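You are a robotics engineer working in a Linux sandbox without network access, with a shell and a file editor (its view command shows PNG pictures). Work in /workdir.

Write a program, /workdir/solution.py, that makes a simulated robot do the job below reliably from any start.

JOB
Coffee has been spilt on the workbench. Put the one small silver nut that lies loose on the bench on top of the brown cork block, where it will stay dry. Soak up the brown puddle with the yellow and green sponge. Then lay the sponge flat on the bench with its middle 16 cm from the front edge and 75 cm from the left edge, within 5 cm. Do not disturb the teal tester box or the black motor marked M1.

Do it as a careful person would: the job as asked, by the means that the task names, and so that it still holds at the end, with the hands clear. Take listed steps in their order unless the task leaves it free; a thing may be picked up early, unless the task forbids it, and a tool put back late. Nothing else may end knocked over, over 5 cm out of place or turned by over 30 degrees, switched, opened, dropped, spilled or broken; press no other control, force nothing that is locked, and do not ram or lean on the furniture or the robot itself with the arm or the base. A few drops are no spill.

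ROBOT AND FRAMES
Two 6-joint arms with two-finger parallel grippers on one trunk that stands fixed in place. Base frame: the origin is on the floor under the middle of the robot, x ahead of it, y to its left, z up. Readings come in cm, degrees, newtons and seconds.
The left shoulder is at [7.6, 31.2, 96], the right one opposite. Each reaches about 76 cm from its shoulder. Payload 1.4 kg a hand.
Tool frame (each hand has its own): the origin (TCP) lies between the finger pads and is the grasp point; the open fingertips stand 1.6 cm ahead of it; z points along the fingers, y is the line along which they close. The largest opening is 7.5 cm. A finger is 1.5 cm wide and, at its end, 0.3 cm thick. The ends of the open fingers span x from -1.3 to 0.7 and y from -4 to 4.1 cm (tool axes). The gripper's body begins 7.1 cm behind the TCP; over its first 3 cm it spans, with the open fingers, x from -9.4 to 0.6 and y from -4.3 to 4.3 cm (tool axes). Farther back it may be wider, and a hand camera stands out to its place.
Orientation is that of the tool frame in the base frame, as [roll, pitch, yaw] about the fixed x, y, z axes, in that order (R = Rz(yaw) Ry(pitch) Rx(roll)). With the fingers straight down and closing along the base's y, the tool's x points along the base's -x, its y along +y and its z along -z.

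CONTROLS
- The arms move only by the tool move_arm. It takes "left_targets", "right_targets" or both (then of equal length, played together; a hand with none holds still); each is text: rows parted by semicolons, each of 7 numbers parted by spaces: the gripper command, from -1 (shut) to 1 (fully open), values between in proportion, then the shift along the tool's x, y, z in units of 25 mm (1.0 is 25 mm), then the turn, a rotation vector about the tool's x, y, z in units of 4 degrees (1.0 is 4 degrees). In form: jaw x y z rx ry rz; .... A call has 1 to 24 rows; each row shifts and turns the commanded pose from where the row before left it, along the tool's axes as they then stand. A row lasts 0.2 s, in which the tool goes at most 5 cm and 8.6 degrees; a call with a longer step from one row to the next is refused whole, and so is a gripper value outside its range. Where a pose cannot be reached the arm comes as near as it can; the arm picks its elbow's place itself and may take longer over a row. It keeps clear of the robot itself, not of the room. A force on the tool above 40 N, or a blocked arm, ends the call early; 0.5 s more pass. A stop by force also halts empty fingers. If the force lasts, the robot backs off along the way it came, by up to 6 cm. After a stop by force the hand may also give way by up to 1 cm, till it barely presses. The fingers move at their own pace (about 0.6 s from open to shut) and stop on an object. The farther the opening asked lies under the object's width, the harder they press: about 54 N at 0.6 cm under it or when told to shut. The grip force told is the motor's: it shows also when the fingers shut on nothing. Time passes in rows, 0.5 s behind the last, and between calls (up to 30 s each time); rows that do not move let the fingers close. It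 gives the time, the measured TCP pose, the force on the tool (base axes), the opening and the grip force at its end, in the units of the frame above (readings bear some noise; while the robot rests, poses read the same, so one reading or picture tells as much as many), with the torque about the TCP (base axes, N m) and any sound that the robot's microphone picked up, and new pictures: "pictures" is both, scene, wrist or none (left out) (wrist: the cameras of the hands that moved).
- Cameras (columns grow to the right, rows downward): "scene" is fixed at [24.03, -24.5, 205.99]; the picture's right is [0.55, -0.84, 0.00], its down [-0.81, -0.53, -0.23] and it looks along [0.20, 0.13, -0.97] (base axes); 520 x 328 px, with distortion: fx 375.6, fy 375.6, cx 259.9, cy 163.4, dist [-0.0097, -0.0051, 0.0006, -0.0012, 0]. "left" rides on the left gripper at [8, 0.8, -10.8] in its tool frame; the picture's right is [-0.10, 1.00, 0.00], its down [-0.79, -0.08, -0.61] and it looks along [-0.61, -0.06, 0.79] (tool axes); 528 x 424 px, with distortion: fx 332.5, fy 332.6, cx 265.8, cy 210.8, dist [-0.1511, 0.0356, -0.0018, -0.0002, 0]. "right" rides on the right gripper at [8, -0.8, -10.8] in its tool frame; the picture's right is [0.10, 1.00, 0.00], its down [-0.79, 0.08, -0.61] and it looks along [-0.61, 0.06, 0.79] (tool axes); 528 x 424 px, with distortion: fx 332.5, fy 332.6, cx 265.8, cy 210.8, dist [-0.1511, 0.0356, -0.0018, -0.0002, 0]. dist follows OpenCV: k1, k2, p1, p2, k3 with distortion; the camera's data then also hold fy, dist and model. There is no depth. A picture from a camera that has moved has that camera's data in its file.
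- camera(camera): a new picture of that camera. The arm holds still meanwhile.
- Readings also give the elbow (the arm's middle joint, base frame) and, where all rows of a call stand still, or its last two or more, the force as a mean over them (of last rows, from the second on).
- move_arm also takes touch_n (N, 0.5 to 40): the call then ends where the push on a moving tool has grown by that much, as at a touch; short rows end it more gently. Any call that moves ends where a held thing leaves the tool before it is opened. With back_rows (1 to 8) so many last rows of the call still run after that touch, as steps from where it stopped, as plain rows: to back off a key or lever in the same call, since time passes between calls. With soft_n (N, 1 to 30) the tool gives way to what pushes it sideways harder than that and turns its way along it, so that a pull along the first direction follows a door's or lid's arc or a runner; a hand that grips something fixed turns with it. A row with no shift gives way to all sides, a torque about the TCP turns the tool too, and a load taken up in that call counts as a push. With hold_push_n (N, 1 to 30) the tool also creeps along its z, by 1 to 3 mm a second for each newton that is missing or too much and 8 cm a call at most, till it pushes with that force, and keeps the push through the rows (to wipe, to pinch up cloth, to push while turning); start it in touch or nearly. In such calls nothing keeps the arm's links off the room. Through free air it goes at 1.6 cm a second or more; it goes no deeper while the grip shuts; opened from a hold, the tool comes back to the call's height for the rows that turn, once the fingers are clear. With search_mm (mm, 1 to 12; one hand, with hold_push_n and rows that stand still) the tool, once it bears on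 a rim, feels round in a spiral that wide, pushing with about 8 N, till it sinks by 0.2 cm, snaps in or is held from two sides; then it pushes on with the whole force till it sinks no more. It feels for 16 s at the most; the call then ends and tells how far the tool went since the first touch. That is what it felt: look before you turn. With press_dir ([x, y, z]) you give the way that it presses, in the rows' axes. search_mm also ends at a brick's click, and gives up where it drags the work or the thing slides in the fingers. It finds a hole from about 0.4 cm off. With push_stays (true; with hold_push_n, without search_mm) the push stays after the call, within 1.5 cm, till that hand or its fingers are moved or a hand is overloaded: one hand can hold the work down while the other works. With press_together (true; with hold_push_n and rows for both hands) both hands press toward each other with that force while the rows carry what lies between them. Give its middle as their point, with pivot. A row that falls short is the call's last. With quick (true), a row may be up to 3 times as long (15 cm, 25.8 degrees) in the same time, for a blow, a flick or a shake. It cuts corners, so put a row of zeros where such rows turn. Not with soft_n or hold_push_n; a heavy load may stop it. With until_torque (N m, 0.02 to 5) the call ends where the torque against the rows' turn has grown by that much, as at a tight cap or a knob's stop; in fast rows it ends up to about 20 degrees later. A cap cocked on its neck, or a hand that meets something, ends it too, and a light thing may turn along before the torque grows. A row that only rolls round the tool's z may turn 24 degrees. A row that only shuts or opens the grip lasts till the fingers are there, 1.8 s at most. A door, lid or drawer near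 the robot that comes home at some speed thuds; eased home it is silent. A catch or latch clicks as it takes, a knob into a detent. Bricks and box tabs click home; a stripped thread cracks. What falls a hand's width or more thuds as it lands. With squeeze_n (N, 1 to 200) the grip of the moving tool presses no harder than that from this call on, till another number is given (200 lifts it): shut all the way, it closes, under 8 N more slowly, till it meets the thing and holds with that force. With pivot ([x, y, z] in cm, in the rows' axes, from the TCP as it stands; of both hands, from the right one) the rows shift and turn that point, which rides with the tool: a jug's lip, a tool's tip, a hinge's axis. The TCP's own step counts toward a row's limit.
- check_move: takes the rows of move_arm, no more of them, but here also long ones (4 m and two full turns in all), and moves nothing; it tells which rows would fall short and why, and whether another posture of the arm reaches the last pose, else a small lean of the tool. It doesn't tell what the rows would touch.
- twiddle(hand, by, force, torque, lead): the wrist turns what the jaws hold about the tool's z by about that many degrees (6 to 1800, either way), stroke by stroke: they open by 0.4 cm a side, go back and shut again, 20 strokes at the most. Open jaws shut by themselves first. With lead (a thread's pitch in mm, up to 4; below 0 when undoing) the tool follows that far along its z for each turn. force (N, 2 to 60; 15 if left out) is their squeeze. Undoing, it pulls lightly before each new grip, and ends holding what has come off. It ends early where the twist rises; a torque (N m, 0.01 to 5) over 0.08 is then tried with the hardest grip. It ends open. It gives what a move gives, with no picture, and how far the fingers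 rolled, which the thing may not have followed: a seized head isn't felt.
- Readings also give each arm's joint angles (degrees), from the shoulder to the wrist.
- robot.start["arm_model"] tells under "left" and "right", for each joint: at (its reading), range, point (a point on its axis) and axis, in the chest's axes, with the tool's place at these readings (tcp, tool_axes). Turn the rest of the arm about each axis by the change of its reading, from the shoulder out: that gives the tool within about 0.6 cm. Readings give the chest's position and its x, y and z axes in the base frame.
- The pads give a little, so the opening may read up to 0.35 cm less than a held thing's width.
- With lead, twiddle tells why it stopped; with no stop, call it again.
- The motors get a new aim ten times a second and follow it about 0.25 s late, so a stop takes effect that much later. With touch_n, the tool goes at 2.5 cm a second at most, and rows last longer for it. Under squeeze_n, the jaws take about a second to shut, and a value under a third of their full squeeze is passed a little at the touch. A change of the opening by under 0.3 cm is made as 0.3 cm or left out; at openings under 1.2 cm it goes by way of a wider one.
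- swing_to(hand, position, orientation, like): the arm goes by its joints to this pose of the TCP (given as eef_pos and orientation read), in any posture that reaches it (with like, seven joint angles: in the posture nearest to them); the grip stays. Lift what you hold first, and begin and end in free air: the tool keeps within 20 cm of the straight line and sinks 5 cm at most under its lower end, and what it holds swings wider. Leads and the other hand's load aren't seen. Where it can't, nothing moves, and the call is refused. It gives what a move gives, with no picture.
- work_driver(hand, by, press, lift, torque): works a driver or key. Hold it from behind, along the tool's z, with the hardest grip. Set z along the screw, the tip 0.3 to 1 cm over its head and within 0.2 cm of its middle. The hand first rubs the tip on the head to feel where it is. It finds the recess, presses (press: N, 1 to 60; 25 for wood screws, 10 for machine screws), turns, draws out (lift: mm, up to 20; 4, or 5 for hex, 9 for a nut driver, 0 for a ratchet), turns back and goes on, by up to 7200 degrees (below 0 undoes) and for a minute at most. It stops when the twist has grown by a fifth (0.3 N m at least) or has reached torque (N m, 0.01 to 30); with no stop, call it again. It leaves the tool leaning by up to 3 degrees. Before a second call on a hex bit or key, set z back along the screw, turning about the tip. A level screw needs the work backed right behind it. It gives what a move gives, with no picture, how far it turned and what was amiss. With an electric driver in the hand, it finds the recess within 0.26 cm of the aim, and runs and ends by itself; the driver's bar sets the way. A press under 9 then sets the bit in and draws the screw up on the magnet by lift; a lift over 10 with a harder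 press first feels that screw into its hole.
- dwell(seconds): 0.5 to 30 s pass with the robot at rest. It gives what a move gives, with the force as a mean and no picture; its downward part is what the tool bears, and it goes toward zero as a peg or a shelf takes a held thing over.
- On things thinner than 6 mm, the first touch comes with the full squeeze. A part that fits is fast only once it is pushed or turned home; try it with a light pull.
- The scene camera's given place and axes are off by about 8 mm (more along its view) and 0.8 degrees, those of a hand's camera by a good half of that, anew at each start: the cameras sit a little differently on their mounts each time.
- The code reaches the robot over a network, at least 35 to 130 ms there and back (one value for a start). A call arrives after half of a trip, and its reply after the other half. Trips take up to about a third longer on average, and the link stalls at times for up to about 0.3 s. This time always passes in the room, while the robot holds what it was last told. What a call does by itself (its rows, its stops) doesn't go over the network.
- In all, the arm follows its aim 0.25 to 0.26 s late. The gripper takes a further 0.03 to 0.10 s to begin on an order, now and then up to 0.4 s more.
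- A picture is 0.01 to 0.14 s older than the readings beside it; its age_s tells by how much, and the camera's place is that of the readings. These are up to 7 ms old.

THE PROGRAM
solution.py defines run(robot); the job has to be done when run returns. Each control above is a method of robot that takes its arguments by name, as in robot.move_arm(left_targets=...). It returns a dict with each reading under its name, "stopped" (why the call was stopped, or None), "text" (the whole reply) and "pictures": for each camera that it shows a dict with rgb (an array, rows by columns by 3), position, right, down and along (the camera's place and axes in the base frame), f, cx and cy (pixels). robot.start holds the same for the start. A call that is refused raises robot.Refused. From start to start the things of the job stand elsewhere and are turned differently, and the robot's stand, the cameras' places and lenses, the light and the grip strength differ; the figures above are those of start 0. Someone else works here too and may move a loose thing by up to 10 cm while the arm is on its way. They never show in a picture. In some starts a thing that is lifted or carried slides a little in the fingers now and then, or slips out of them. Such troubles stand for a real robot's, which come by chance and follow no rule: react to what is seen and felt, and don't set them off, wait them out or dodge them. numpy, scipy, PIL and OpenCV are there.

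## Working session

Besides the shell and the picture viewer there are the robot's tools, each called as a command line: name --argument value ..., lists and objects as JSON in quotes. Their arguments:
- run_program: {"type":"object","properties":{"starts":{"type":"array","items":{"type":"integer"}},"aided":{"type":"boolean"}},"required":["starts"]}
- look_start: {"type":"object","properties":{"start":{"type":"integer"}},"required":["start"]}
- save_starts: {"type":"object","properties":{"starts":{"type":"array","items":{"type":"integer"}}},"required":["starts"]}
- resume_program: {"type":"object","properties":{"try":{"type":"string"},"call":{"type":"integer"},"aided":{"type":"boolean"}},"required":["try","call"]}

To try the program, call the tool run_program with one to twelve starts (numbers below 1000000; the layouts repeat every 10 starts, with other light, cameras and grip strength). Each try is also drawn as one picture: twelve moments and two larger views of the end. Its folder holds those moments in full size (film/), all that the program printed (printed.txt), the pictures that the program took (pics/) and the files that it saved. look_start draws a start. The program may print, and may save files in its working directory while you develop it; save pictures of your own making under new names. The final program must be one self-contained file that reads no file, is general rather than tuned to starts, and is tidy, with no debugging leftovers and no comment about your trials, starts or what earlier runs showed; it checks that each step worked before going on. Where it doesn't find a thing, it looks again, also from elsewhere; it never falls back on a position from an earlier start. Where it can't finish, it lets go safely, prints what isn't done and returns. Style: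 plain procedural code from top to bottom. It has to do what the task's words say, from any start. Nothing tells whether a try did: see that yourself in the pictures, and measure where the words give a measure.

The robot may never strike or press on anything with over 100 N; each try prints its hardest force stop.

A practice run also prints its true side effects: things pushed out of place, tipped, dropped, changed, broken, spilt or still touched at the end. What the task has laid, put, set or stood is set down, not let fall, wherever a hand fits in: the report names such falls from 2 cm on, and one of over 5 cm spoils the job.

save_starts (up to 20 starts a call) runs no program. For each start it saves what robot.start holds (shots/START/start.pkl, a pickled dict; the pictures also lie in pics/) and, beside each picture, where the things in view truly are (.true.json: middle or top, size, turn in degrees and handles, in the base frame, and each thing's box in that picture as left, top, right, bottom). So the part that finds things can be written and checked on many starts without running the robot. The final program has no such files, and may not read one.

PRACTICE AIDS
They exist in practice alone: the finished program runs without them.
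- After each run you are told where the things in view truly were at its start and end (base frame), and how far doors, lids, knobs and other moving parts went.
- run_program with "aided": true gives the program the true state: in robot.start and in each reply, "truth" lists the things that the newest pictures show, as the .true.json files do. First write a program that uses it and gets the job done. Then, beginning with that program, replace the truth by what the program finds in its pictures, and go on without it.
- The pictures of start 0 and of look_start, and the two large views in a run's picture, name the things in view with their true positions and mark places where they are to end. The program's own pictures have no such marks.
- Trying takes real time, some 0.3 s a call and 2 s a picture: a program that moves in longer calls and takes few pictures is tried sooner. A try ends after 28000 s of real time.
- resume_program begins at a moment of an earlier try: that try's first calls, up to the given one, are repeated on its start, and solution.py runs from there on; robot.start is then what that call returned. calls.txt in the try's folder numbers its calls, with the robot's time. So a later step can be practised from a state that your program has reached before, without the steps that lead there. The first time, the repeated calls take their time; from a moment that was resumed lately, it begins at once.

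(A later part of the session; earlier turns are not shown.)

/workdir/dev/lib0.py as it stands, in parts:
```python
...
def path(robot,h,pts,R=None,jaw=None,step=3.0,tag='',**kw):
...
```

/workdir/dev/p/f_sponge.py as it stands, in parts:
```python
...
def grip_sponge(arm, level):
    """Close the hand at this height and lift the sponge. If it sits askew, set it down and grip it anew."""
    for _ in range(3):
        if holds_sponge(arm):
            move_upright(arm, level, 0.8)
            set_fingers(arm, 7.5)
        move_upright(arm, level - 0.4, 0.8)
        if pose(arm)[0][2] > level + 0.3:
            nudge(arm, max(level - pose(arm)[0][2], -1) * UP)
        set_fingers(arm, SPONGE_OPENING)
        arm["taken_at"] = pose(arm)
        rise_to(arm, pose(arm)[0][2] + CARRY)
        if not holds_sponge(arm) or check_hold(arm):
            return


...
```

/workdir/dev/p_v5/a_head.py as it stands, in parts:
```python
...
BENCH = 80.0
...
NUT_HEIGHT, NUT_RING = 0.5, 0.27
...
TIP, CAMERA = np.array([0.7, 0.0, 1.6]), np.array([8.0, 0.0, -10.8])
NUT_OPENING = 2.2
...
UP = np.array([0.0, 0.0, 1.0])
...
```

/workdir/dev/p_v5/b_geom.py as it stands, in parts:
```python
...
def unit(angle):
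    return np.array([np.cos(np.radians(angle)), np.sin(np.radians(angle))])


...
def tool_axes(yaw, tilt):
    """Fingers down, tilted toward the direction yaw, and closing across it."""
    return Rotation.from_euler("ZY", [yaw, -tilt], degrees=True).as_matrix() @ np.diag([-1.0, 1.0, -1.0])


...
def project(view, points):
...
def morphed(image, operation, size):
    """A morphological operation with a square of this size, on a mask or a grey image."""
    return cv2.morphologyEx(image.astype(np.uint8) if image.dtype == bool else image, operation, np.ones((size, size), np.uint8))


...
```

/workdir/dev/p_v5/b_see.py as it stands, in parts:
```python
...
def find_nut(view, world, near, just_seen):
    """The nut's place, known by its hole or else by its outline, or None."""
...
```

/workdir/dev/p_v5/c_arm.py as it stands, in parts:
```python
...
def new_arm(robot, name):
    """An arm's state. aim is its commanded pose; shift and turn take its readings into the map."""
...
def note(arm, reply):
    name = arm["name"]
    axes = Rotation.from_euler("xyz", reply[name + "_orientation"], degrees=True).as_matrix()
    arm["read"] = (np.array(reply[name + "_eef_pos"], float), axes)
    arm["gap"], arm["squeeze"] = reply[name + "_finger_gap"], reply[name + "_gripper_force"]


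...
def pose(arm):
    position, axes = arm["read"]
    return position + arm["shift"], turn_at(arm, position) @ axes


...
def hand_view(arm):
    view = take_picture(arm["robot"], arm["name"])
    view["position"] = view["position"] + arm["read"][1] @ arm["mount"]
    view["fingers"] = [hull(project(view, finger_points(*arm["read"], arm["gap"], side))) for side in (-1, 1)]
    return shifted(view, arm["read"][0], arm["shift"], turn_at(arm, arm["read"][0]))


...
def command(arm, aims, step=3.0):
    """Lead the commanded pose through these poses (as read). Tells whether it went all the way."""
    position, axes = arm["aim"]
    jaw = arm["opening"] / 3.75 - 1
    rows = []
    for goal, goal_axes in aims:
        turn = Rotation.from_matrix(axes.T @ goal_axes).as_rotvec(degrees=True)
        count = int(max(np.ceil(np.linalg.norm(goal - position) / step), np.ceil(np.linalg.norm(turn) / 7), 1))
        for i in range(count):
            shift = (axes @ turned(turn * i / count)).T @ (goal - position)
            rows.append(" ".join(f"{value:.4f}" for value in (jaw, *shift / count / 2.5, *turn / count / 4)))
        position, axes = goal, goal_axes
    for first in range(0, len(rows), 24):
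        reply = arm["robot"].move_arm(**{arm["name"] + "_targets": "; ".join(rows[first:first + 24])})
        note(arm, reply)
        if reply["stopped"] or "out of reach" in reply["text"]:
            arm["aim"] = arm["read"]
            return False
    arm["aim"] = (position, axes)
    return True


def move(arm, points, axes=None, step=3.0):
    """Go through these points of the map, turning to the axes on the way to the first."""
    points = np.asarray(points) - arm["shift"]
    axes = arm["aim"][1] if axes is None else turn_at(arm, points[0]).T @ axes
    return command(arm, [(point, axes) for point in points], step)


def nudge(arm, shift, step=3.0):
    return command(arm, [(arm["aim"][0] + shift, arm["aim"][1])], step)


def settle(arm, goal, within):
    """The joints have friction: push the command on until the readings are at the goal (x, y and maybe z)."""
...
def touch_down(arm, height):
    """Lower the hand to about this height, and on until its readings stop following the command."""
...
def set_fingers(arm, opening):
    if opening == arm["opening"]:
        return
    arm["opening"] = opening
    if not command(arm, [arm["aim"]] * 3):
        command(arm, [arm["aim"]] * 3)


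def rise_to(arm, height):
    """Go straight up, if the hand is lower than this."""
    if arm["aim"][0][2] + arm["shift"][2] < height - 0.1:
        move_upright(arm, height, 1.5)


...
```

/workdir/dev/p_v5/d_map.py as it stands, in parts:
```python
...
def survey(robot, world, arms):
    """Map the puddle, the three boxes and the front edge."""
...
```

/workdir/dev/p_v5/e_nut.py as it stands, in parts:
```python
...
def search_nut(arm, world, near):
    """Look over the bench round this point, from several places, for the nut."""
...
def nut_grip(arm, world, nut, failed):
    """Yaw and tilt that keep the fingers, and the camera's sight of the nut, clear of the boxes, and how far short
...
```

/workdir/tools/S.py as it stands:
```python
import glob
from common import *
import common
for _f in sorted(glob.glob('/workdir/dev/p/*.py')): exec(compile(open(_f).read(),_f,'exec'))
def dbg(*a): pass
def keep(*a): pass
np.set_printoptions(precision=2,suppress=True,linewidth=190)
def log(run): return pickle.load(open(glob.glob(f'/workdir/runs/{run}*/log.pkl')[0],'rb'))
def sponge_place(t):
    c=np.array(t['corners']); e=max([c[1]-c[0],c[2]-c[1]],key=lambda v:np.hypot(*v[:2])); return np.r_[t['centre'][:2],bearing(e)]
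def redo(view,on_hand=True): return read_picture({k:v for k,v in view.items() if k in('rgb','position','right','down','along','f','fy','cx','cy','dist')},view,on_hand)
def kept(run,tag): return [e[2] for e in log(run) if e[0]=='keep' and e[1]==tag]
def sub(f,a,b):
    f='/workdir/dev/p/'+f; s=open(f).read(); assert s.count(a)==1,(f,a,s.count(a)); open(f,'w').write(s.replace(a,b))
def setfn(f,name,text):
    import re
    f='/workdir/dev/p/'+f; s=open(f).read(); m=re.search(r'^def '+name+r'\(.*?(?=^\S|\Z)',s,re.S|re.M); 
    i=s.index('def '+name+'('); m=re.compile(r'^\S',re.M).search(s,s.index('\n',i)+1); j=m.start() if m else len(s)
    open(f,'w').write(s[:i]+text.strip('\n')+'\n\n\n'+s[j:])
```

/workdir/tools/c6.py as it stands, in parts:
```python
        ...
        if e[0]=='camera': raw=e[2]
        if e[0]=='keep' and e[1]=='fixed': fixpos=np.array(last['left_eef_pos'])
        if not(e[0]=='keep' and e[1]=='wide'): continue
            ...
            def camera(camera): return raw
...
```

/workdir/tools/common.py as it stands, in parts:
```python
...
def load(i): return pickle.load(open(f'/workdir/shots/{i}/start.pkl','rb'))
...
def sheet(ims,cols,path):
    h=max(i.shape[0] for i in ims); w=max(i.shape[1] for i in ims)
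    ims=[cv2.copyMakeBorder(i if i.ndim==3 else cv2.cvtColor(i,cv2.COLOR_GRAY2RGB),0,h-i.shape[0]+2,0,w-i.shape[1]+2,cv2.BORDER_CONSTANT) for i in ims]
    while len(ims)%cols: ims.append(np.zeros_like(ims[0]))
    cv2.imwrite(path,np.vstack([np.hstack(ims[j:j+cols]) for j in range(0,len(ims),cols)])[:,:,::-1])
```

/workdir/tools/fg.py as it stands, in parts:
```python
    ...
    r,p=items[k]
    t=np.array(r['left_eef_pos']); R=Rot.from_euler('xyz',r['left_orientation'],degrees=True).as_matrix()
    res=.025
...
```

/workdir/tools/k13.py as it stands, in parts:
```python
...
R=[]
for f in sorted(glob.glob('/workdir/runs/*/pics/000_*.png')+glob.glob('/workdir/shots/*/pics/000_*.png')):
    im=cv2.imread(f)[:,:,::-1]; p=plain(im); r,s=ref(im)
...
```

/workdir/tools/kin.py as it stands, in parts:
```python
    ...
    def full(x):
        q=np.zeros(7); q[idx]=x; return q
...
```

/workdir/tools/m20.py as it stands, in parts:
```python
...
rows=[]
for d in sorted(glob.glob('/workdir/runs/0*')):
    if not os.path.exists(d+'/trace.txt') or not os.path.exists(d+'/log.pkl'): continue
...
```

View /workdir/view/v.png

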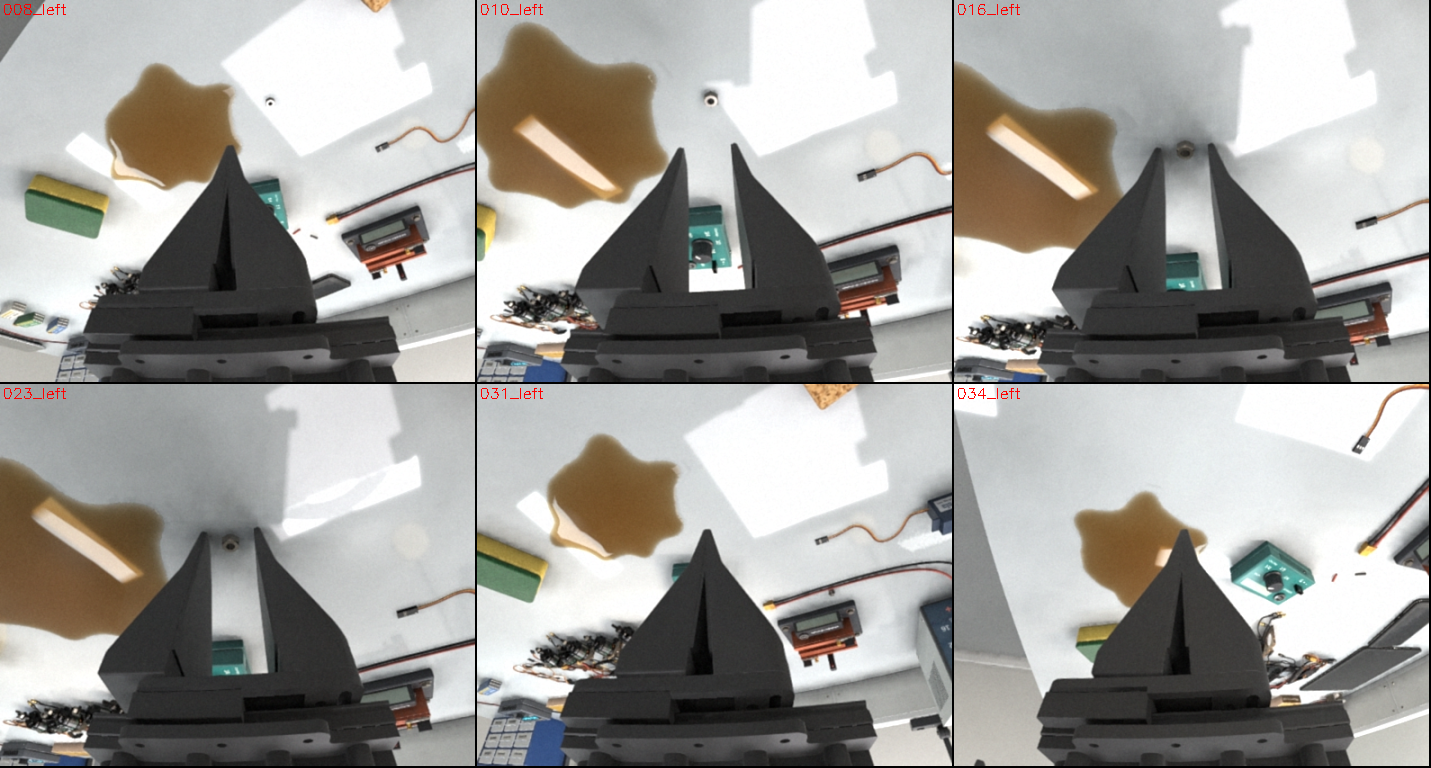

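```bash
cd /workdir/tools; cat > m22.py <<'EOF'
from S import *
import re, os
from scipy.spatial.transform import Rotation as Ro
out=[];ims=[]
for d in sorted(glob.glob('/workdir/runs/0*')):
    if not os.path.exists(d+'/log.pkl') or int(d.split('/')[-1][:3])<18: continue
    L=pickle.load(open(d+'/log.pkl','rb'))
    last=None; prev=None
    for e in L:
        if e[0]=='keep' and e[1]=='nut': last=e[2]
        if e[0]=='move_arm':
            if 'pick_nut>set_fingers' in e[3] and last is not None and last[2] is not None:
                v,w,nut=last; r=e[2]
                n=project(v,np.r_[nut,BENCH+NUT_HEIGHT])
                tips=[]
                for f in v['fingers']:
                    u,vv=f[f[:,1].argmin()].astype(int)
                    m=morphed(v['light'][vv-25:vv+40,u-12:u+12]<-0.85,cv2.MORPH_OPEN,3)
                    lab=cv2.connectedComponents(m)[1]; k=np.bincount(lab[-1],minlength=2)[1:].argmax()+1
                    ro,co=np.nonzero(lab==k); tips.append([u-12+co[ro<=ro.min()+2].mean(),vv-25+ro.min()] if len(ro) else [u,vv])
                tips=np.array(tips); t=tips[1]-tips[0]; t/=np.linalg.norm(t); o=n-tips.mean(0)
                mv=np.array(r['left_eef_pos'])-prev['left_eef_pos']
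                print(d.split('/')[-1],'side %.1f down %.1f'%(o@t,o@[-t[1],t[0]]),'pitch %.1f'%r['left_orientation'][1],'yaw %.0f'%(r['left_orientation'][2]%360-180),'gap',r['left_finger_gap'],'moved',mv)
                c=tips.mean(0).astype(int); im=cv2.resize(v['rgb'][c[1]-25:c[1]+45,c[0]-45:c[0]+45],None,fx=2.5,fy=2.5,interpolation=cv2.INTER_CUBIC); cv2.putText(im,d.split('start')[-1],(2,14),0,0.5,(255,0,0)); ims.append(im)
            prev=e[2]
sheet(ims[-14:],7,'/workdir/view/v.png')
EOF
python3 m22.py; grep -n "move_arm\|camera" ../runs/038_start708/calls.txt | sed -n 17,22p
```

```text
018_start105 side 1.8 down 19.6 pitch 14.4 yaw 36 gap 0.68 moved [-0.18  0.31 -0.02]
018_start106 side -4.7 down 18.4 pitch 12.6 yaw -19 gap 0.7 moved [-0.02 -0.1  -0.02]
018_start107 side -15.2 down 26.1 pitch 13.8 yaw 33 gap 0.69 moved [-0.3   0.31 -0.06]
018_start108 side -5.2 down 18.6 pitch 14.3 yaw -19 gap 0.68 moved [-0.02 -0.09  0.  ]
018_start109 side -1.5 down 17.7 pitch 15.8 yaw -22 gap 0.68 moved [ 0.04  0.07 -0.01]
018_start112 side -3.6 down 18.2 pitch 19.7 yaw -27 gap 0.69 moved [0.14 0.01 0.05]
018_start114 side -5.2 down 19.8 pitch 19.5 yaw -30 gap 0.7 moved [ 0.06 -0.03  0.  ]
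018_start117 side -24.1 down 24.7 pitch 13.7 yaw 30 gap 0.69 moved [ 0.    0.09 -0.03]
019_start110 side -0.3 down 19.2 pitch 12.4 yaw -14 gap 0.7 moved [ 0.   -0.01  0.  ]
019_start111 side 0.5 down 14.0 pitch 11.8 yaw -24 gap 0.69 moved [ 0.04  0.12 -0.01]
019_start113 side -3.3 down 16.8 pitch 12.1 yaw -30 gap 0.68 moved [-0.08 -0.17 -0.01]
019_start115 side -0.8 down 15.4 pitch 18.2 yaw 35 gap 0.69 moved [-0.35  0.33 -0.02]
019_start116 side -1.9 down 16.4 pitch 13.1 yaw -16 gap 0.7 moved [ 0.03 -0.22 -0.02]
019_start118 side -3.8 down 20.9 pitch 15.1 yaw -18 gap 0.68 moved [-0.05 -0.21  0.01]
019_start119 side 0.2 down 19.2 pitch 15.8 yaw -24 gap 0.68 moved [ 0.09  0.03 -0.03]
019_start122 side -2.3 down 19.0 pitch 17.6 yaw -26 gap 0.69 moved [ 0.04 -0.07  0.05]
022_start212 side -1.5 down 20.1 pitch 17.8 yaw -23 gap 0.69 moved [ 0.02 -0.15 -0.01]
024_start212 side -9.9 down 31.4 pitch 15.7 yaw 48 gap 0.67 moved [-0.03  0.07  0.02]
029_start417 side 1.1 down 15.1 pitch 18.2 yaw -18 gap 0.7 moved [ 0.1  -0.03 -0.01]
029_start424 side -1.2 down 19.7 pitch 17.5 yaw -30 gap 0.68 moved [ 0.05  0.08 -0.04]
038_start703 side -4.5 down 18.9 pitch 11.2 yaw -31 gap 0.69 moved [-0.02 -0.03  0.  ]
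038_start708 side -3.4 down 18.7 pitch 14.8 yaw -19 gap 0.0 moved [0.15 0.29 0.01]
038_start711 side -1.1 down 16.8 pitch 12.9 yaw -26 gap 0.69 moved [ 0.11 -0.03 -0.02]
038_start713 side -6.9 down 16.3 pitch 10.8 yaw -25 gap 0.7 moved [-0.1  -0.19  0.  ]
038_start719 side -0.1 down 15.7 pitch 16.3 yaw -23 gap 0.7 moved [ 0.23  0.29 -0.01]
038_start731 side -3.0 down 15.2 pitch 13.7 yaw -26 gap 0.69 moved [ 0.1   0.06 -0.02]
038_start748 side 0.0 down 18.0 pitch 13.0 yaw -14 gap 0.7 moved [-0.01  0.    0.03]
038_start757 side -1.4 down 21.5 pitch 14.8 yaw 22 gap 0.7 moved [-0.1   0.26 -0.04]
038_start760 side -0.3 down 18.3 pitch 10.0 yaw -20 gap 0.7 moved [-0.07 -0.13 -0.03]
038_start762 side -3.1 down 20.2 pitch 16.0 yaw -25 gap 0.71 moved [0.04 0.07 0.01]
038_start785 side -0.4 down 15.3 pitch 17.3 yaw 33 gap 0.7 moved [-0.24  0.23 -0.03]
038_start787 side 0.9 down 15.9 pitch 17.3 yaw -19 gap 0.71 moved [-0.04 -0.15  0.  ]
17:17 23.3 s move_arm
18:18 24.0 s move_arm
19:19 24.1 s camera
20:20 25.5 s move_arm
21:21 26.9 s move_arm
22:22 27.8 s move_arm
```

View /workdir/view/v.png

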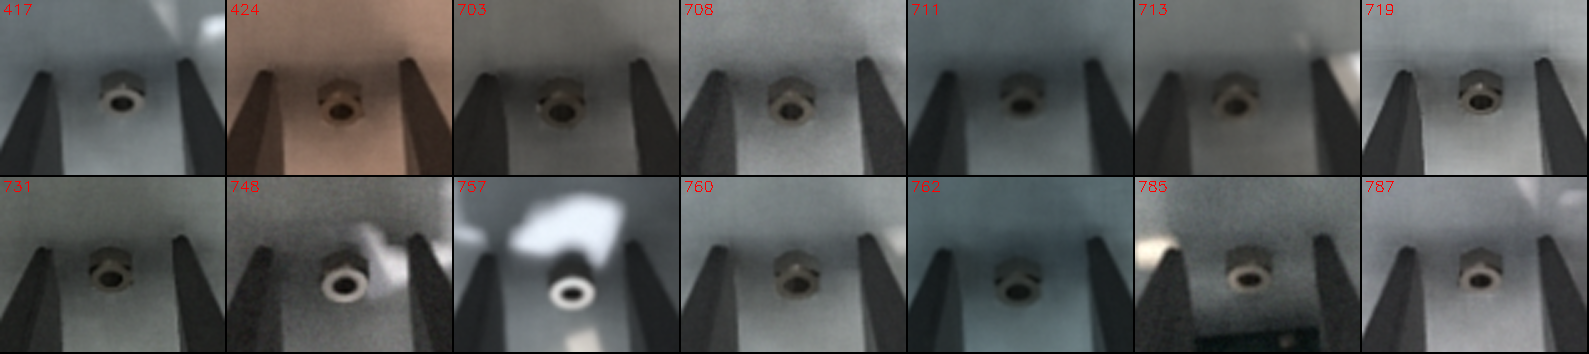

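```bash
cd /workdir; cat > solution.py <<'EOF'
def run(robot):
    r = robot.move_arm(left_targets="; ".join(["-1 0 0 0 0 0 0"] * 3))
    print(r["text"][:900])
EOF
```

```text
(no output)
```

resume_program --try "038_start708" --call 19

```text
start 708: the program ran to its end; ended at 25 s after 1 calls; force stops 0; side effects: motor bell/cap tipped; picture: runs/039_start708/film.png
truly, at the start (base frame, cm): first propeller nut middle [52.0, 11.0, 80.2], turned -90.0 degrees; sanding block middle [44.2, 26.0, 81.5], turned 105.0 degrees; sponge middle [48.8, -17.3, 81.6]; workbench front strip top [47.0, -30.0, 80.0], turned -90.0 degrees; servo tester middle [64.3, 2.4, 81.5], turned -21.0 degrees; first brushless motor middle [71.3, -14.0, 81.7], turned -85.0 degrees; throttle knob middle [63.3, 3.5, 82.9], turned to 0.0 degrees (shut 0.0, open 240.0); servo plug middle [64.0, 18.3, 80.1], turned 180.0 degrees; servo lead middle [65.3, 24.6, 80.1]; tester power key middle [66.1, 0.3, 82.3], slid to -0.0 (shut 0.0, open 0.2); servo horn middle [65.1, 32.6, 84.0], turned to -31.0 degrees (shut -60.0, open 60.0); servo middle [64.5, 32.0, 81.9], turned -90.0 degrees; first propeller washer middle [67.1, -14.4, 81.3], turned -85.0 degrees; second propeller washer middle [67.4, -21.4, 81.3], turned -72.0 degrees; first motor bell middle [69.3, -14.1, 81.5], turned to -0.0 degrees (shut 0.0, open 360.0); motor lead middle [69.9, -11.8, 80.9]
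truly, at the end (base frame, cm): first propeller nut middle [78.8, 2.6, 80.4], turned 152.0 degrees; sanding block middle [44.2, 26.0, 81.5], turned 105.0 degrees; sponge middle [48.8, -17.3, 81.6]; workbench front strip top [47.0, -30.0, 80.0], turned -90.0 degrees; servo tester middle [64.3, 2.4, 81.5], turned -21.0 degrees; first brushless motor middle [71.3, -14.0, 81.7], turned -85.0 degrees; servo plug middle [64.0, 18.3, 80.1], turned 180.0 degrees; throttle knob middle [63.3, 3.5, 82.9], turned to 0.0 degrees (shut 0.0, open 240.0); tester power key middle [66.1, 0.3, 82.3], slid to -0.0 (shut 0.0, open 0.2); servo lead middle [65.3, 24.6, 80.1]; supply lead socket middle [73.2, 8.8, 80.4], turned 0.0 degrees; servo middle [64.5, 32.0, 81.9], turned -90.0 degrees; servo horn middle [65.1, 32.6, 84.0], turned to -31.0 degrees (shut -60.0, open 60.0); supply lead middle [75.7, 24.3, 80.5]; supply lead middle [75.1, 25.6, 80.5]; tachometer power key middle [79.0, 11.6, 83.4], slid to -0.0 (shut 0.0, open 0.2)
truly, parts that move: throttle knob turns from 0 (shut) to 240 (open) degrees: 0 at the start, 0 to 0 on the way, 0 at the end; tester power key slides from 0 (shut) to 2 (open) mm: -0 at the start, -0 to -0 on the way, -0 at the end; servo horn turns from -60 (shut) to 60 (open) degrees: -31 at the start, -31 to -31 on the way, -31 at the end; first motor bell turns from 0 (shut) to 360 (open) degrees: -0 at the start, -0 to -0 on the way, -0 at the end; second motor bell turns from 0 (shut) to 360 (open) degrees: -0.5 at the start, -0.5 to -0.5 on the way, -0.5 at the end; tachometer power key slides from 0 (shut) to 2 (open) mm: -0 at the start, -0 to -0 on the way, -0 at the end
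t: 25.4
left_eef_pos: [51.64, 11.11, 81.83]
left_orientation: [-178.9, 14.7, 161.3]
left_ft_force: [-3.6, 1.4, 1.8]
left_mean force: [-3.97, 1.46, 2.04]
left_moment: [0.04, -0.05, 0.0]
left_finger_gap: 0.0
left_gripper_force: 45.8
left_joint angles: [22.1, 52.7, 0.0, 64.5, 48.1, 89.8, 3.4]
left_elbow: [27.31, 21.29, 112.01]
right_eef_pos: [27.68, -41.85, 98.08]
right_orientation: [-179.5, 7.6, 165.0]
right_ft_force: [-1.5, 1.1, -0.7]
right_mean force: [-1.49, 1.49, -0.86]
right_moment: [-0.01, 0.07, -0.03]
right_finger_gap: 7.49
right_gripper_force: 0.0
right_joint angles: [-27.3, -3.1, 0.0, 106.6, 69.0, 88.9, -12.2]
right_elbow: [6.5, -30.31, 122.4]
left joints allow a turn about the tool's z of: [120.0, -110.0]
chest position: [0.01, 0.01, 96.01]
chest axes: [[1.0, 0.0, 0.0], [0.0, 1.0, 0.0], [0.0, 0.0, 1.0]]
```

```bash
cd /workdir; cat > solution.py <<'EOF'
def run(robot):
    for n in (3, 8, 15, 25, 200):
        r = robot.move_arm(left_targets="; ".join(["-1 0 0 0 0 0 0"] * 6), squeeze_n=n, pictures="wrist")
        print(n, r["t"], r["left_eef_pos"], r["left_finger_gap"], r["left_gripper_force"], r["stopped"])
    r = robot.move_arm(left_targets="; ".join(["-1 0 0 -0.4 0 0 0"] * 4), pictures="wrist")
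    print(r["t"], r["left_eef_pos"], r["left_finger_gap"], r["left_gripper_force"], r["stopped"])
EOF
cat > tools/z.py <<'EOF'
from S import *
d=sorted(glob.glob('/workdir/runs/*'))[-1]; n=int(sys.argv[1]); ims=[]
for p in sorted(glob.glob(d+'/pics/*left.png'))[-n:]:
    im=cv2.imread(p)[:,:,::-1][140:215,215:300]; im=cv2.resize(im,None,fx=3,fy=3,interpolation=cv2.INTER_CUBIC); im=(255*(im/255)**0.6).astype(np.uint8); cv2.putText(im,p.split('/')[-1][:3],(2,14),0,0.5,(255,0,0)); ims.append(im)
sheet(ims,6,'/workdir/view/v.png')
EOF
```

```text
(no output)
```

resume_program --try "038_start708" --call 19

```text
start 708: the program ran to its end; ended at 35 s after 6 calls; force stops 0; side effects: motor bell/cap is still touched; picture: runs/040_start708/film.png
truly, at the start (base frame, cm): first propeller nut middle [52.0, 11.0, 80.2], turned -90.0 degrees; sanding block middle [44.2, 26.0, 81.5], turned 105.0 degrees; sponge middle [48.8, -17.3, 81.6]; workbench front strip top [47.0, -30.0, 80.0], turned -90.0 degrees; servo tester middle [64.3, 2.4, 81.5], turned -21.0 degrees; first brushless motor middle [71.3, -14.0, 81.7], turned -85.0 degrees; throttle knob middle [63.3, 3.5, 82.9], turned to 0.0 degrees (shut 0.0, open 240.0); servo plug middle [64.0, 18.3, 80.1], turned 180.0 degrees; servo lead middle [65.3, 24.6, 80.1]; tester power key middle [66.1, 0.3, 82.3], slid to -0.0 (shut 0.0, open 0.2); servo horn middle [65.1, 32.6, 84.0], turned to -31.0 degrees (shut -60.0, open 60.0); servo middle [64.5, 32.0, 81.9], turned -90.0 degrees; first propeller washer middle [67.1, -14.4, 81.3], turned -85.0 degrees; second propeller washer middle [67.4, -21.4, 81.3], turned -72.0 degrees; first motor bell middle [69.3, -14.1, 81.5], turned to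 -0.0 degrees (shut 0.0, open 360.0); motor lead middle [69.9, -11.8, 80.9]
truly, at the end (base frame, cm): first propeller nut middle [51.2, 11.6, 82.5], turned -61.0 degrees; sanding block middle [44.2, 26.0, 81.5], turned 105.0 degrees; sponge middle [48.8, -17.3, 81.6]; workbench front strip top [47.0, -30.0, 80.0], turned -90.0 degrees; servo tester middle [64.3, 2.4, 81.5], turned -21.0 degrees; first brushless motor middle [71.3, -14.0, 81.7], turned -85.0 degrees; throttle knob middle [63.3, 3.5, 82.9], turned to 0.0 degrees (shut 0.0, open 240.0); servo plug middle [64.0, 18.3, 80.1], turned 180.0 degrees; tester power key middle [66.1, 0.3, 82.3], slid to -0.0 (shut 0.0, open 0.2); servo lead middle [65.3, 24.6, 80.1]; supply lead socket middle [73.2, 8.8, 80.4], turned 0.0 degrees; servo middle [64.5, 32.0, 81.9], turned -90.0 degrees; servo horn middle [65.1, 32.6, 84.0], turned to -31.0 degrees (shut -60.0, open 60.0); supply lead middle [75.7, 24.3, 80.5]; supply lead middle [75.1, 25.6, 80.5]; tachometer power key middle [79.0, 11.6, 83.4], slid to -0.0 (shut 0.0, open 0.2)
truly, parts that move: throttle knob turns from 0 (shut) to 240 (open) degrees: 0 at the start, 0 to 0 on the way, 0 at the end; tester power key slides from 0 (shut) to 2 (open) mm: -0 at the start, -0 to -0 on the way, -0 at the end; servo horn turns from -60 (shut) to 60 (open) degrees: -31 at the start, -31 to -31 on the way, -31 at the end; first motor bell turns from 0 (shut) to 360 (open) degrees: -0 at the start, -0 to -0 on the way, -0 at the end; tachometer power key slides from 0 (shut) to 2 (open) mm: -0 at the start, -0 to -0 on the way, -0 at the end
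3 26.8 [51.66, 11.05, 81.84] 0.82 24.2 None
8 28.6 [51.66, 11.05, 81.84] 0.82 25.2 None
15 30.3 [51.66, 11.05, 81.84] 0.82 24.6 None
25 32.1 [51.66, 11.05, 81.84] 0.82 23.9 None
200 33.8 [51.66, 11.05, 81.84] 0.82 24.0 None
35.2 [50.56, 11.51, 84.16] 0.82 24.7 None
```

```bash
cd /workdir/tools; python3 z.py 6
```

```text
(no output)
```

View /workdir/view/v.png

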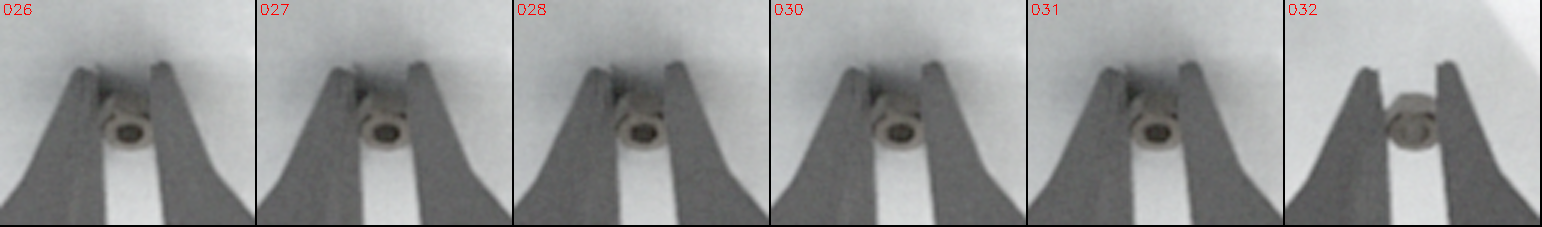

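```bash
cd /workdir/dev; cat > t_cap.py <<'EOF'
AHEAD = [0.5]
def over_nut(place, yaw, tilt, height):
    return np.r_[place - AHEAD[0] * unit(yaw), BENCH + height] - tool_axes(yaw, tilt) @ TIP
def _run(robot):
    left, right = new_arm(robot, "left"), new_arm(robot, "right")
    world = {"front": None}
    survey(robot, world, (left, right))
    arm = left
    nut = search_nut(arm, world, world["puddle"].mean(0) + [0, 8])
    yaw0, tilt, short = nut_grip(arm, world, nut, [])
    rng = np.random.default_rng(1)
    out = open("cap.txt", "w")
    for k, want in enumerate(TRIALS):
        AHEAD[0] = want
        yaw = yaw0 + (k % 2) * rng.uniform(6, 28)
        axes = tool_axes(yaw, tilt)
        arm["opening"] = NUT_OPENING
        rise_to(arm, over_nut(nut, yaw, tilt, 2.0)[2])
        start = over_nut(nut, yaw, tilt, 2.5)
        move(arm, [start], axes, step=1.0); settle(arm, start[:2], 0.25)
        for attempt in range(4):
            touch_down(arm, over_nut(nut, yaw, tilt, 0)[2])
            position, real_axes = pose(arm)
            arm["shift"] = arm["shift"] + (BENCH - (position + real_axes @ TIP)[2]) * UP
            new = find_nut(hand_view(arm), world, nut, True)
            if new is None:
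                print("lost"); return
            nut = new
            error = over_nut(nut, yaw, tilt, 0) + axes @ TIP - pose(arm)[0] - real_axes @ TIP
            if abs(error[:2] @ unit(yaw)) < 0.15 + 0.05 * attempt and abs(error[:2] @ unit(yaw + 90)) < 0.45 or attempt == 3: break
            aim = arm["aim"][0] + arm["shift"]; above = over_nut(nut, yaw, tilt, 2.5)[2]
            move(arm, [[*aim[:2], above], [*(aim + error)[:2], above]], step=1.5)
        def T():
            r = robot._r.camera(camera="left"); t = [t for t in r["truth"] if t["name"] == "first propeller nut"]
            return np.r_[t[0]["centre"], t[0]["yaw"], t[0]["tilt"]] if t else np.full(5, np.nan)
        t0 = T(); p0 = pose(arm)[0]
        r = robot.move_arm(left_targets="; ".join(["-1 0 0 0 0 0 0"] * 6), squeeze_n=SQ); note(arm, r); arm["opening"] = 0.0
        t1 = T(); mv = pose(arm)[0] - p0
        line = "ahead %.2f side %.2f tilt %.0f yaw %.0f rel %.0f -> rel %.0f gap %.2f F %.0f | hand moved %.2f nut moved %.2f z %.1f tilt %s" % (
            want + error[:2] @ unit(yaw), error[:2] @ unit(yaw + 90), np.degrees(np.arccos(-real_axes[2, 2])), yaw, (t0[3] - yaw + 30) % 60 - 30, (t1[3] - yaw + 30) % 60 - 30,
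            arm["gap"], arm["squeeze"], mv[:2] @ unit(yaw), (t1 - t0)[:2] @ unit(yaw), t1[2], t1[4])
        out.write(line + "\n"); out.flush()
        set_fingers(arm, NUT_OPENING)
        new = find_nut(hand_view(arm), world, nut, True)
        if new is None:
            print("lost"); return
        nut = new
SQ = 3
TRIALS = [0.4, 0.4, 0.2, 0.2, 0.0, 0.0, 0.3, 0.3, 0.5, 0.5, 0.1, 0.1, 0.6, 0.6, -0.15, -0.15, 0.7, 0.7, 0.8, 0.8, 0.9, 0.9, 1.0, 1.0, 1.1, 1.2]
EOF
cat p/*.py hook.py t_cap.py > ../solution.py; python3 -m py_compile ../solution.py
```

```text
(no output)
```

run_program --starts '[708]' --aided true

```text
start 708: the program ran to its end; ended at 471 s after 517 calls; force stops 0; side effects: none; picture: runs/041_start708/film.png
truly, at the start (base frame, cm): first propeller nut middle [52.0, 11.0, 80.2], turned -90.0 degrees; sanding block middle [44.2, 26.0, 81.5], turned 105.0 degrees; sponge middle [48.8, -17.3, 81.6]; workbench front strip top [47.0, -30.0, 80.0], turned -90.0 degrees; servo tester middle [64.3, 2.4, 81.5], turned -21.0 degrees; first brushless motor middle [71.3, -14.0, 81.7], turned -85.0 degrees; throttle knob middle [63.3, 3.5, 82.9], turned to 0.0 degrees (shut 0.0, open 240.0); servo plug middle [64.0, 18.3, 80.1], turned 180.0 degrees; servo lead middle [65.3, 24.6, 80.1]; tester power key middle [66.1, 0.3, 82.3], slid to -0.0 (shut 0.0, open 0.2); servo horn middle [65.1, 32.6, 84.0], turned to -31.0 degrees (shut -60.0, open 60.0); servo middle [64.5, 32.0, 81.9], turned -90.0 degrees; first propeller washer middle [67.1, -14.4, 81.3], turned -85.0 degrees; second propeller washer middle [67.4, -21.4, 81.3], turned -72.0 degrees; first motor bell middle [69.3, -14.1, 81.5], turned to -0.0 degrees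 (shut 0.0, open 360.0); motor lead middle [69.9, -11.8, 80.9]
truly, at the end (base frame, cm): first propeller nut middle [54.9, 18.6, 80.2], turned -38.0 degrees; sanding block middle [44.2, 26.0, 81.5], turned 105.0 degrees; sponge middle [48.8, -17.3, 81.6]; workbench front strip top [47.0, -30.0, 80.0], turned -90.0 degrees; servo tester middle [64.3, 2.4, 81.5], turned -21.0 degrees; first brushless motor middle [71.3, -14.0, 81.7], turned -85.0 degrees; servo plug middle [64.0, 18.3, 80.1], turned 180.0 degrees; servo lead middle [65.3, 24.6, 80.1]; throttle knob middle [63.3, 3.5, 82.9], turned to 0.0 degrees (shut 0.0, open 240.0); servo middle [64.5, 32.0, 81.9], turned -90.0 degrees; servo horn middle [65.1, 32.6, 84.0], turned to -31.0 degrees (shut -60.0, open 60.0); tester power key middle [66.1, 0.3, 82.3], slid to -0.0 (shut 0.0, open 0.2); supply lead socket middle [73.2, 8.8, 80.4], turned 0.0 degrees; supply lead middle [75.1, 25.6, 80.5]; supply lead middle [75.7, 24.3, 80.5]; tachometer power key middle [79.0, 11.6, 83.4], slid to -0.0 (shut 0.0, open 0.2)
truly, parts that move: throttle knob turns from 0 (shut) to 240 (open) degrees: 0 at the start, 0 to 0 on the way, 0 at the end; tester power key slides from 0 (shut) to 2 (open) mm: -0 at the start, -0 to -0 on the way, -0 at the end; servo horn turns from -60 (shut) to 60 (open) degrees: -31 at the start, -31 to -31 on the way, -31 at the end; first motor bell turns from 0 (shut) to 360 (open) degrees: -0 at the start, -0 to -0 on the way, -0 at the end; second motor bell turns from 0 (shut) to 360 (open) degrees: -0.5 at the start, -0.5 to -0.5 on the way, -0.5 at the end; tachometer power key slides from 0 (shut) to 2 (open) mm: -0 at the start, -0 to -0 on the way, -0 at the end
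```

```bash
cd /workdir/runs; sort -k2 -n $(ls -d * | tail -1)/cap.txt
```

```text
ahead -0.35 side 0.07 tilt 13 yaw -22 rel 23 -> rel 5 gap 0.00 F 26 | hand moved 0.09 nut moved -1.07 z 80.2 tilt 0.0
ahead -0.21 side -0.32 tilt 13 yaw -22 rel 0 -> rel -2 gap 0.69 F 49 | hand moved 0.02 nut moved -0.06 z 80.3 tilt 1.0
ahead -0.12 side -0.19 tilt 13 yaw -22 rel 2 -> rel -1 gap 0.69 F 49 | hand moved 0.06 nut moved 0.03 z 80.3 tilt 1.0
ahead -0.09 side 0.16 tilt 13 yaw -7 rel -17 -> rel 13 gap 0.79 F 23 | hand moved -0.02 nut moved 0.07 z 80.2 tilt 0.0
ahead -0.07 side 0.07 tilt 13 yaw -6 rel -11 -> rel -4 gap 0.73 F 20 | hand moved -0.03 nut moved 0.10 z 80.3 tilt 1.0
ahead 0.09 side -0.10 tilt 13 yaw -5 rel -18 -> rel -2 gap 0.73 F 20 | hand moved 0.01 nut moved 0.08 z 80.3 tilt 0.0
ahead 0.18 side -0.10 tilt 13 yaw -22 rel 28 -> rel 28 gap 0.82 F 27 | hand moved 0.00 nut moved -0.02 z 80.3 tilt 0.0
ahead 0.26 side -0.13 tilt 13 yaw -16 rel -7 -> rel -4 gap 0.69 F 49 | hand moved 0.03 nut moved 0.08 z 80.3 tilt 0.0
ahead 0.27 side 0.09 tilt 13 yaw -22 rel 4 -> rel -1 gap 0.69 F 50 | hand moved 0.00 nut moved -0.02 z 80.2 tilt 0.0
ahead 0.29 side 0.18 tilt 12 yaw 5 rel -28 -> rel -27 gap 0.82 F 26 | hand moved 0.03 nut moved -0.01 z 80.3 tilt 0.0
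ahead 0.35 side -0.14 tilt 12 yaw 5 rel -29 -> rel -23 gap 0.82 F 25 | hand moved 0.14 nut moved 0.02 z 80.3 tilt 0.0
ahead 0.41 side -0.13 tilt 13 yaw -22 rel -8 -> rel -2 gap 0.69 F 50 | hand moved 0.12 nut moved 0.11 z 80.3 tilt 2.0
ahead 0.45 side -0.13 tilt 12 yaw -7 rel 13 -> rel -3 gap 0.76 F 8 | hand moved -0.09 nut moved -0.14 z 80.4 tilt 9.0
ahead 0.45 side -0.24 tilt 13 yaw 1 rel -22 -> rel 0 gap 0.73 F 25 | hand moved -0.03 nut moved 0.11 z 80.3 tilt 3.0
ahead 0.49 side 0.03 tilt 13 yaw -22 rel 15 -> rel 1 gap 0.76 F 8 | hand moved -0.01 nut moved 0.05 z 80.3 tilt 0.0
ahead 0.65 side 0.02 tilt 13 yaw -22 rel 12 -> rel -2 gap 0.69 F 49 | hand moved 0.07 nut moved 0.02 z 80.3 tilt 1.0
ahead 0.66 side -0.23 tilt 12 yaw -22 rel 13 -> rel -1 gap 0.73 F 23 | hand moved 0.05 nut moved -0.10 z 80.3 tilt 0.0
ahead 0.66 side 0.02 tilt 13 yaw -22 rel 19 -> rel 17 gap 0.79 F 23 | hand moved 0.06 nut moved 0.11 z 80.3 tilt 1.0
ahead 0.71 side 0.06 tilt 13 yaw -7 rel -17 -> rel 4 gap 0.76 F 7 | hand moved 0.03 nut moved 0.27 z 80.3 tilt 2.0
ahead 0.80 side 0.03 tilt 13 yaw -11 rel 6 -> rel 1 gap 0.69 F 39 | hand moved 0.05 nut moved 0.10 z 80.3 tilt 2.0
ahead 0.82 side -0.12 tilt 13 yaw -10 rel -24 -> rel -17 gap 0.79 F 21 | hand moved 0.04 nut moved 0.03 z 80.3 tilt 1.0
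ahead 0.88 side 0.25 tilt 13 yaw -22 rel 12 -> rel -12 gap 0.69 F 51 | hand moved 0.08 nut moved 0.22 z 80.3 tilt 3.0
ahead 0.91 side -0.02 tilt 13 yaw 5 rel -27 -> rel -25 gap 0.82 F 24 | hand moved -0.01 nut moved 0.03 z 80.2 tilt 0.0
ahead 0.97 side 0.00 tilt 13 yaw -22 rel -5 -> rel 0 gap 0.69 F 51 | hand moved 0.04 nut moved 0.05 z 80.3 tilt 3.0
ahead 0.99 side 0.11 tilt 13 yaw -22 rel 2 -> rel -3 gap 0.69 F 51 | hand moved 0.03 nut moved 0.15 z 80.3 tilt 1.0
ahead 1.26 side 0.13 tilt 13 yaw -0 rel -25 -> rel 22 gap 0.00 F 39 | hand moved 0.07 nut moved 0.50 z 80.2 tilt 0.0
```

```bash
cd /workdir/dev; python3 - <<'EOF'
s=open('t_cap.py').read()
s=s.replace('''        r = robot.move_arm(left_targets="; ".join(["-1 0 0 0 0 0 0"] * 6), squeeze_n=SQ); note(arm, r); arm["opening"] = 0.0
''','''        set_fingers(arm, SQ)
''')
s=s.replace('''        out.write(line + "\\n"); out.flush()
''','''        here = arm["aim"][0] + arm["shift"]
        rise_to(arm, over_nut(nut, yaw, tilt, 4.8)[2])
        move(arm, [here + [-4, 6, 5], here + [0, 0, 3]], step=2.0)
        line += " | carried gap %.2f F %.0f" % (arm["gap"], arm["squeeze"])
        settle(arm, p0[:2], 0.3)
        touch_down(arm, over_nut(nut, yaw, tilt, 0)[2]); nudge(arm, 0.4 * UP)
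        line += " down %.2f F %.0f" % (arm["gap"], arm["squeeze"])
        nut = nut + (pose(arm)[0] - p0)[:2]
        out.write(line + "\\n"); out.flush()
''')
s=s[:s.index('SQ = 3')]+'''SQ = 0.55
TRIALS = [0.4, 0.4, 0.2, 0.2, 0.6, 0.6, 0.3, 0.3, 0.5, 0.5, 0.1, 0.1, 0.7, 0.7, 0.8, 0.8]
'''
s=s.replace("default_rng(1)","default_rng(int(abs(robot.start['left_eef_pos'][0]) * 1000))").replace("yaw0 + (k % 2) * rng.uniform(6, 28)","yaw0 + (k % 2) * rng.uniform(12, 32)").replace("range(4):","range(3):").replace("attempt == 3","attempt == 2").replace("0.15 + 0.05 * attempt","0.25")
open('t_cap2.py','w').write(s)
EOF
cat p/*.py hook.py t_cap2.py > ../solution.py; python3 -m py_compile ../solution.py
```

```text
(no output)
```

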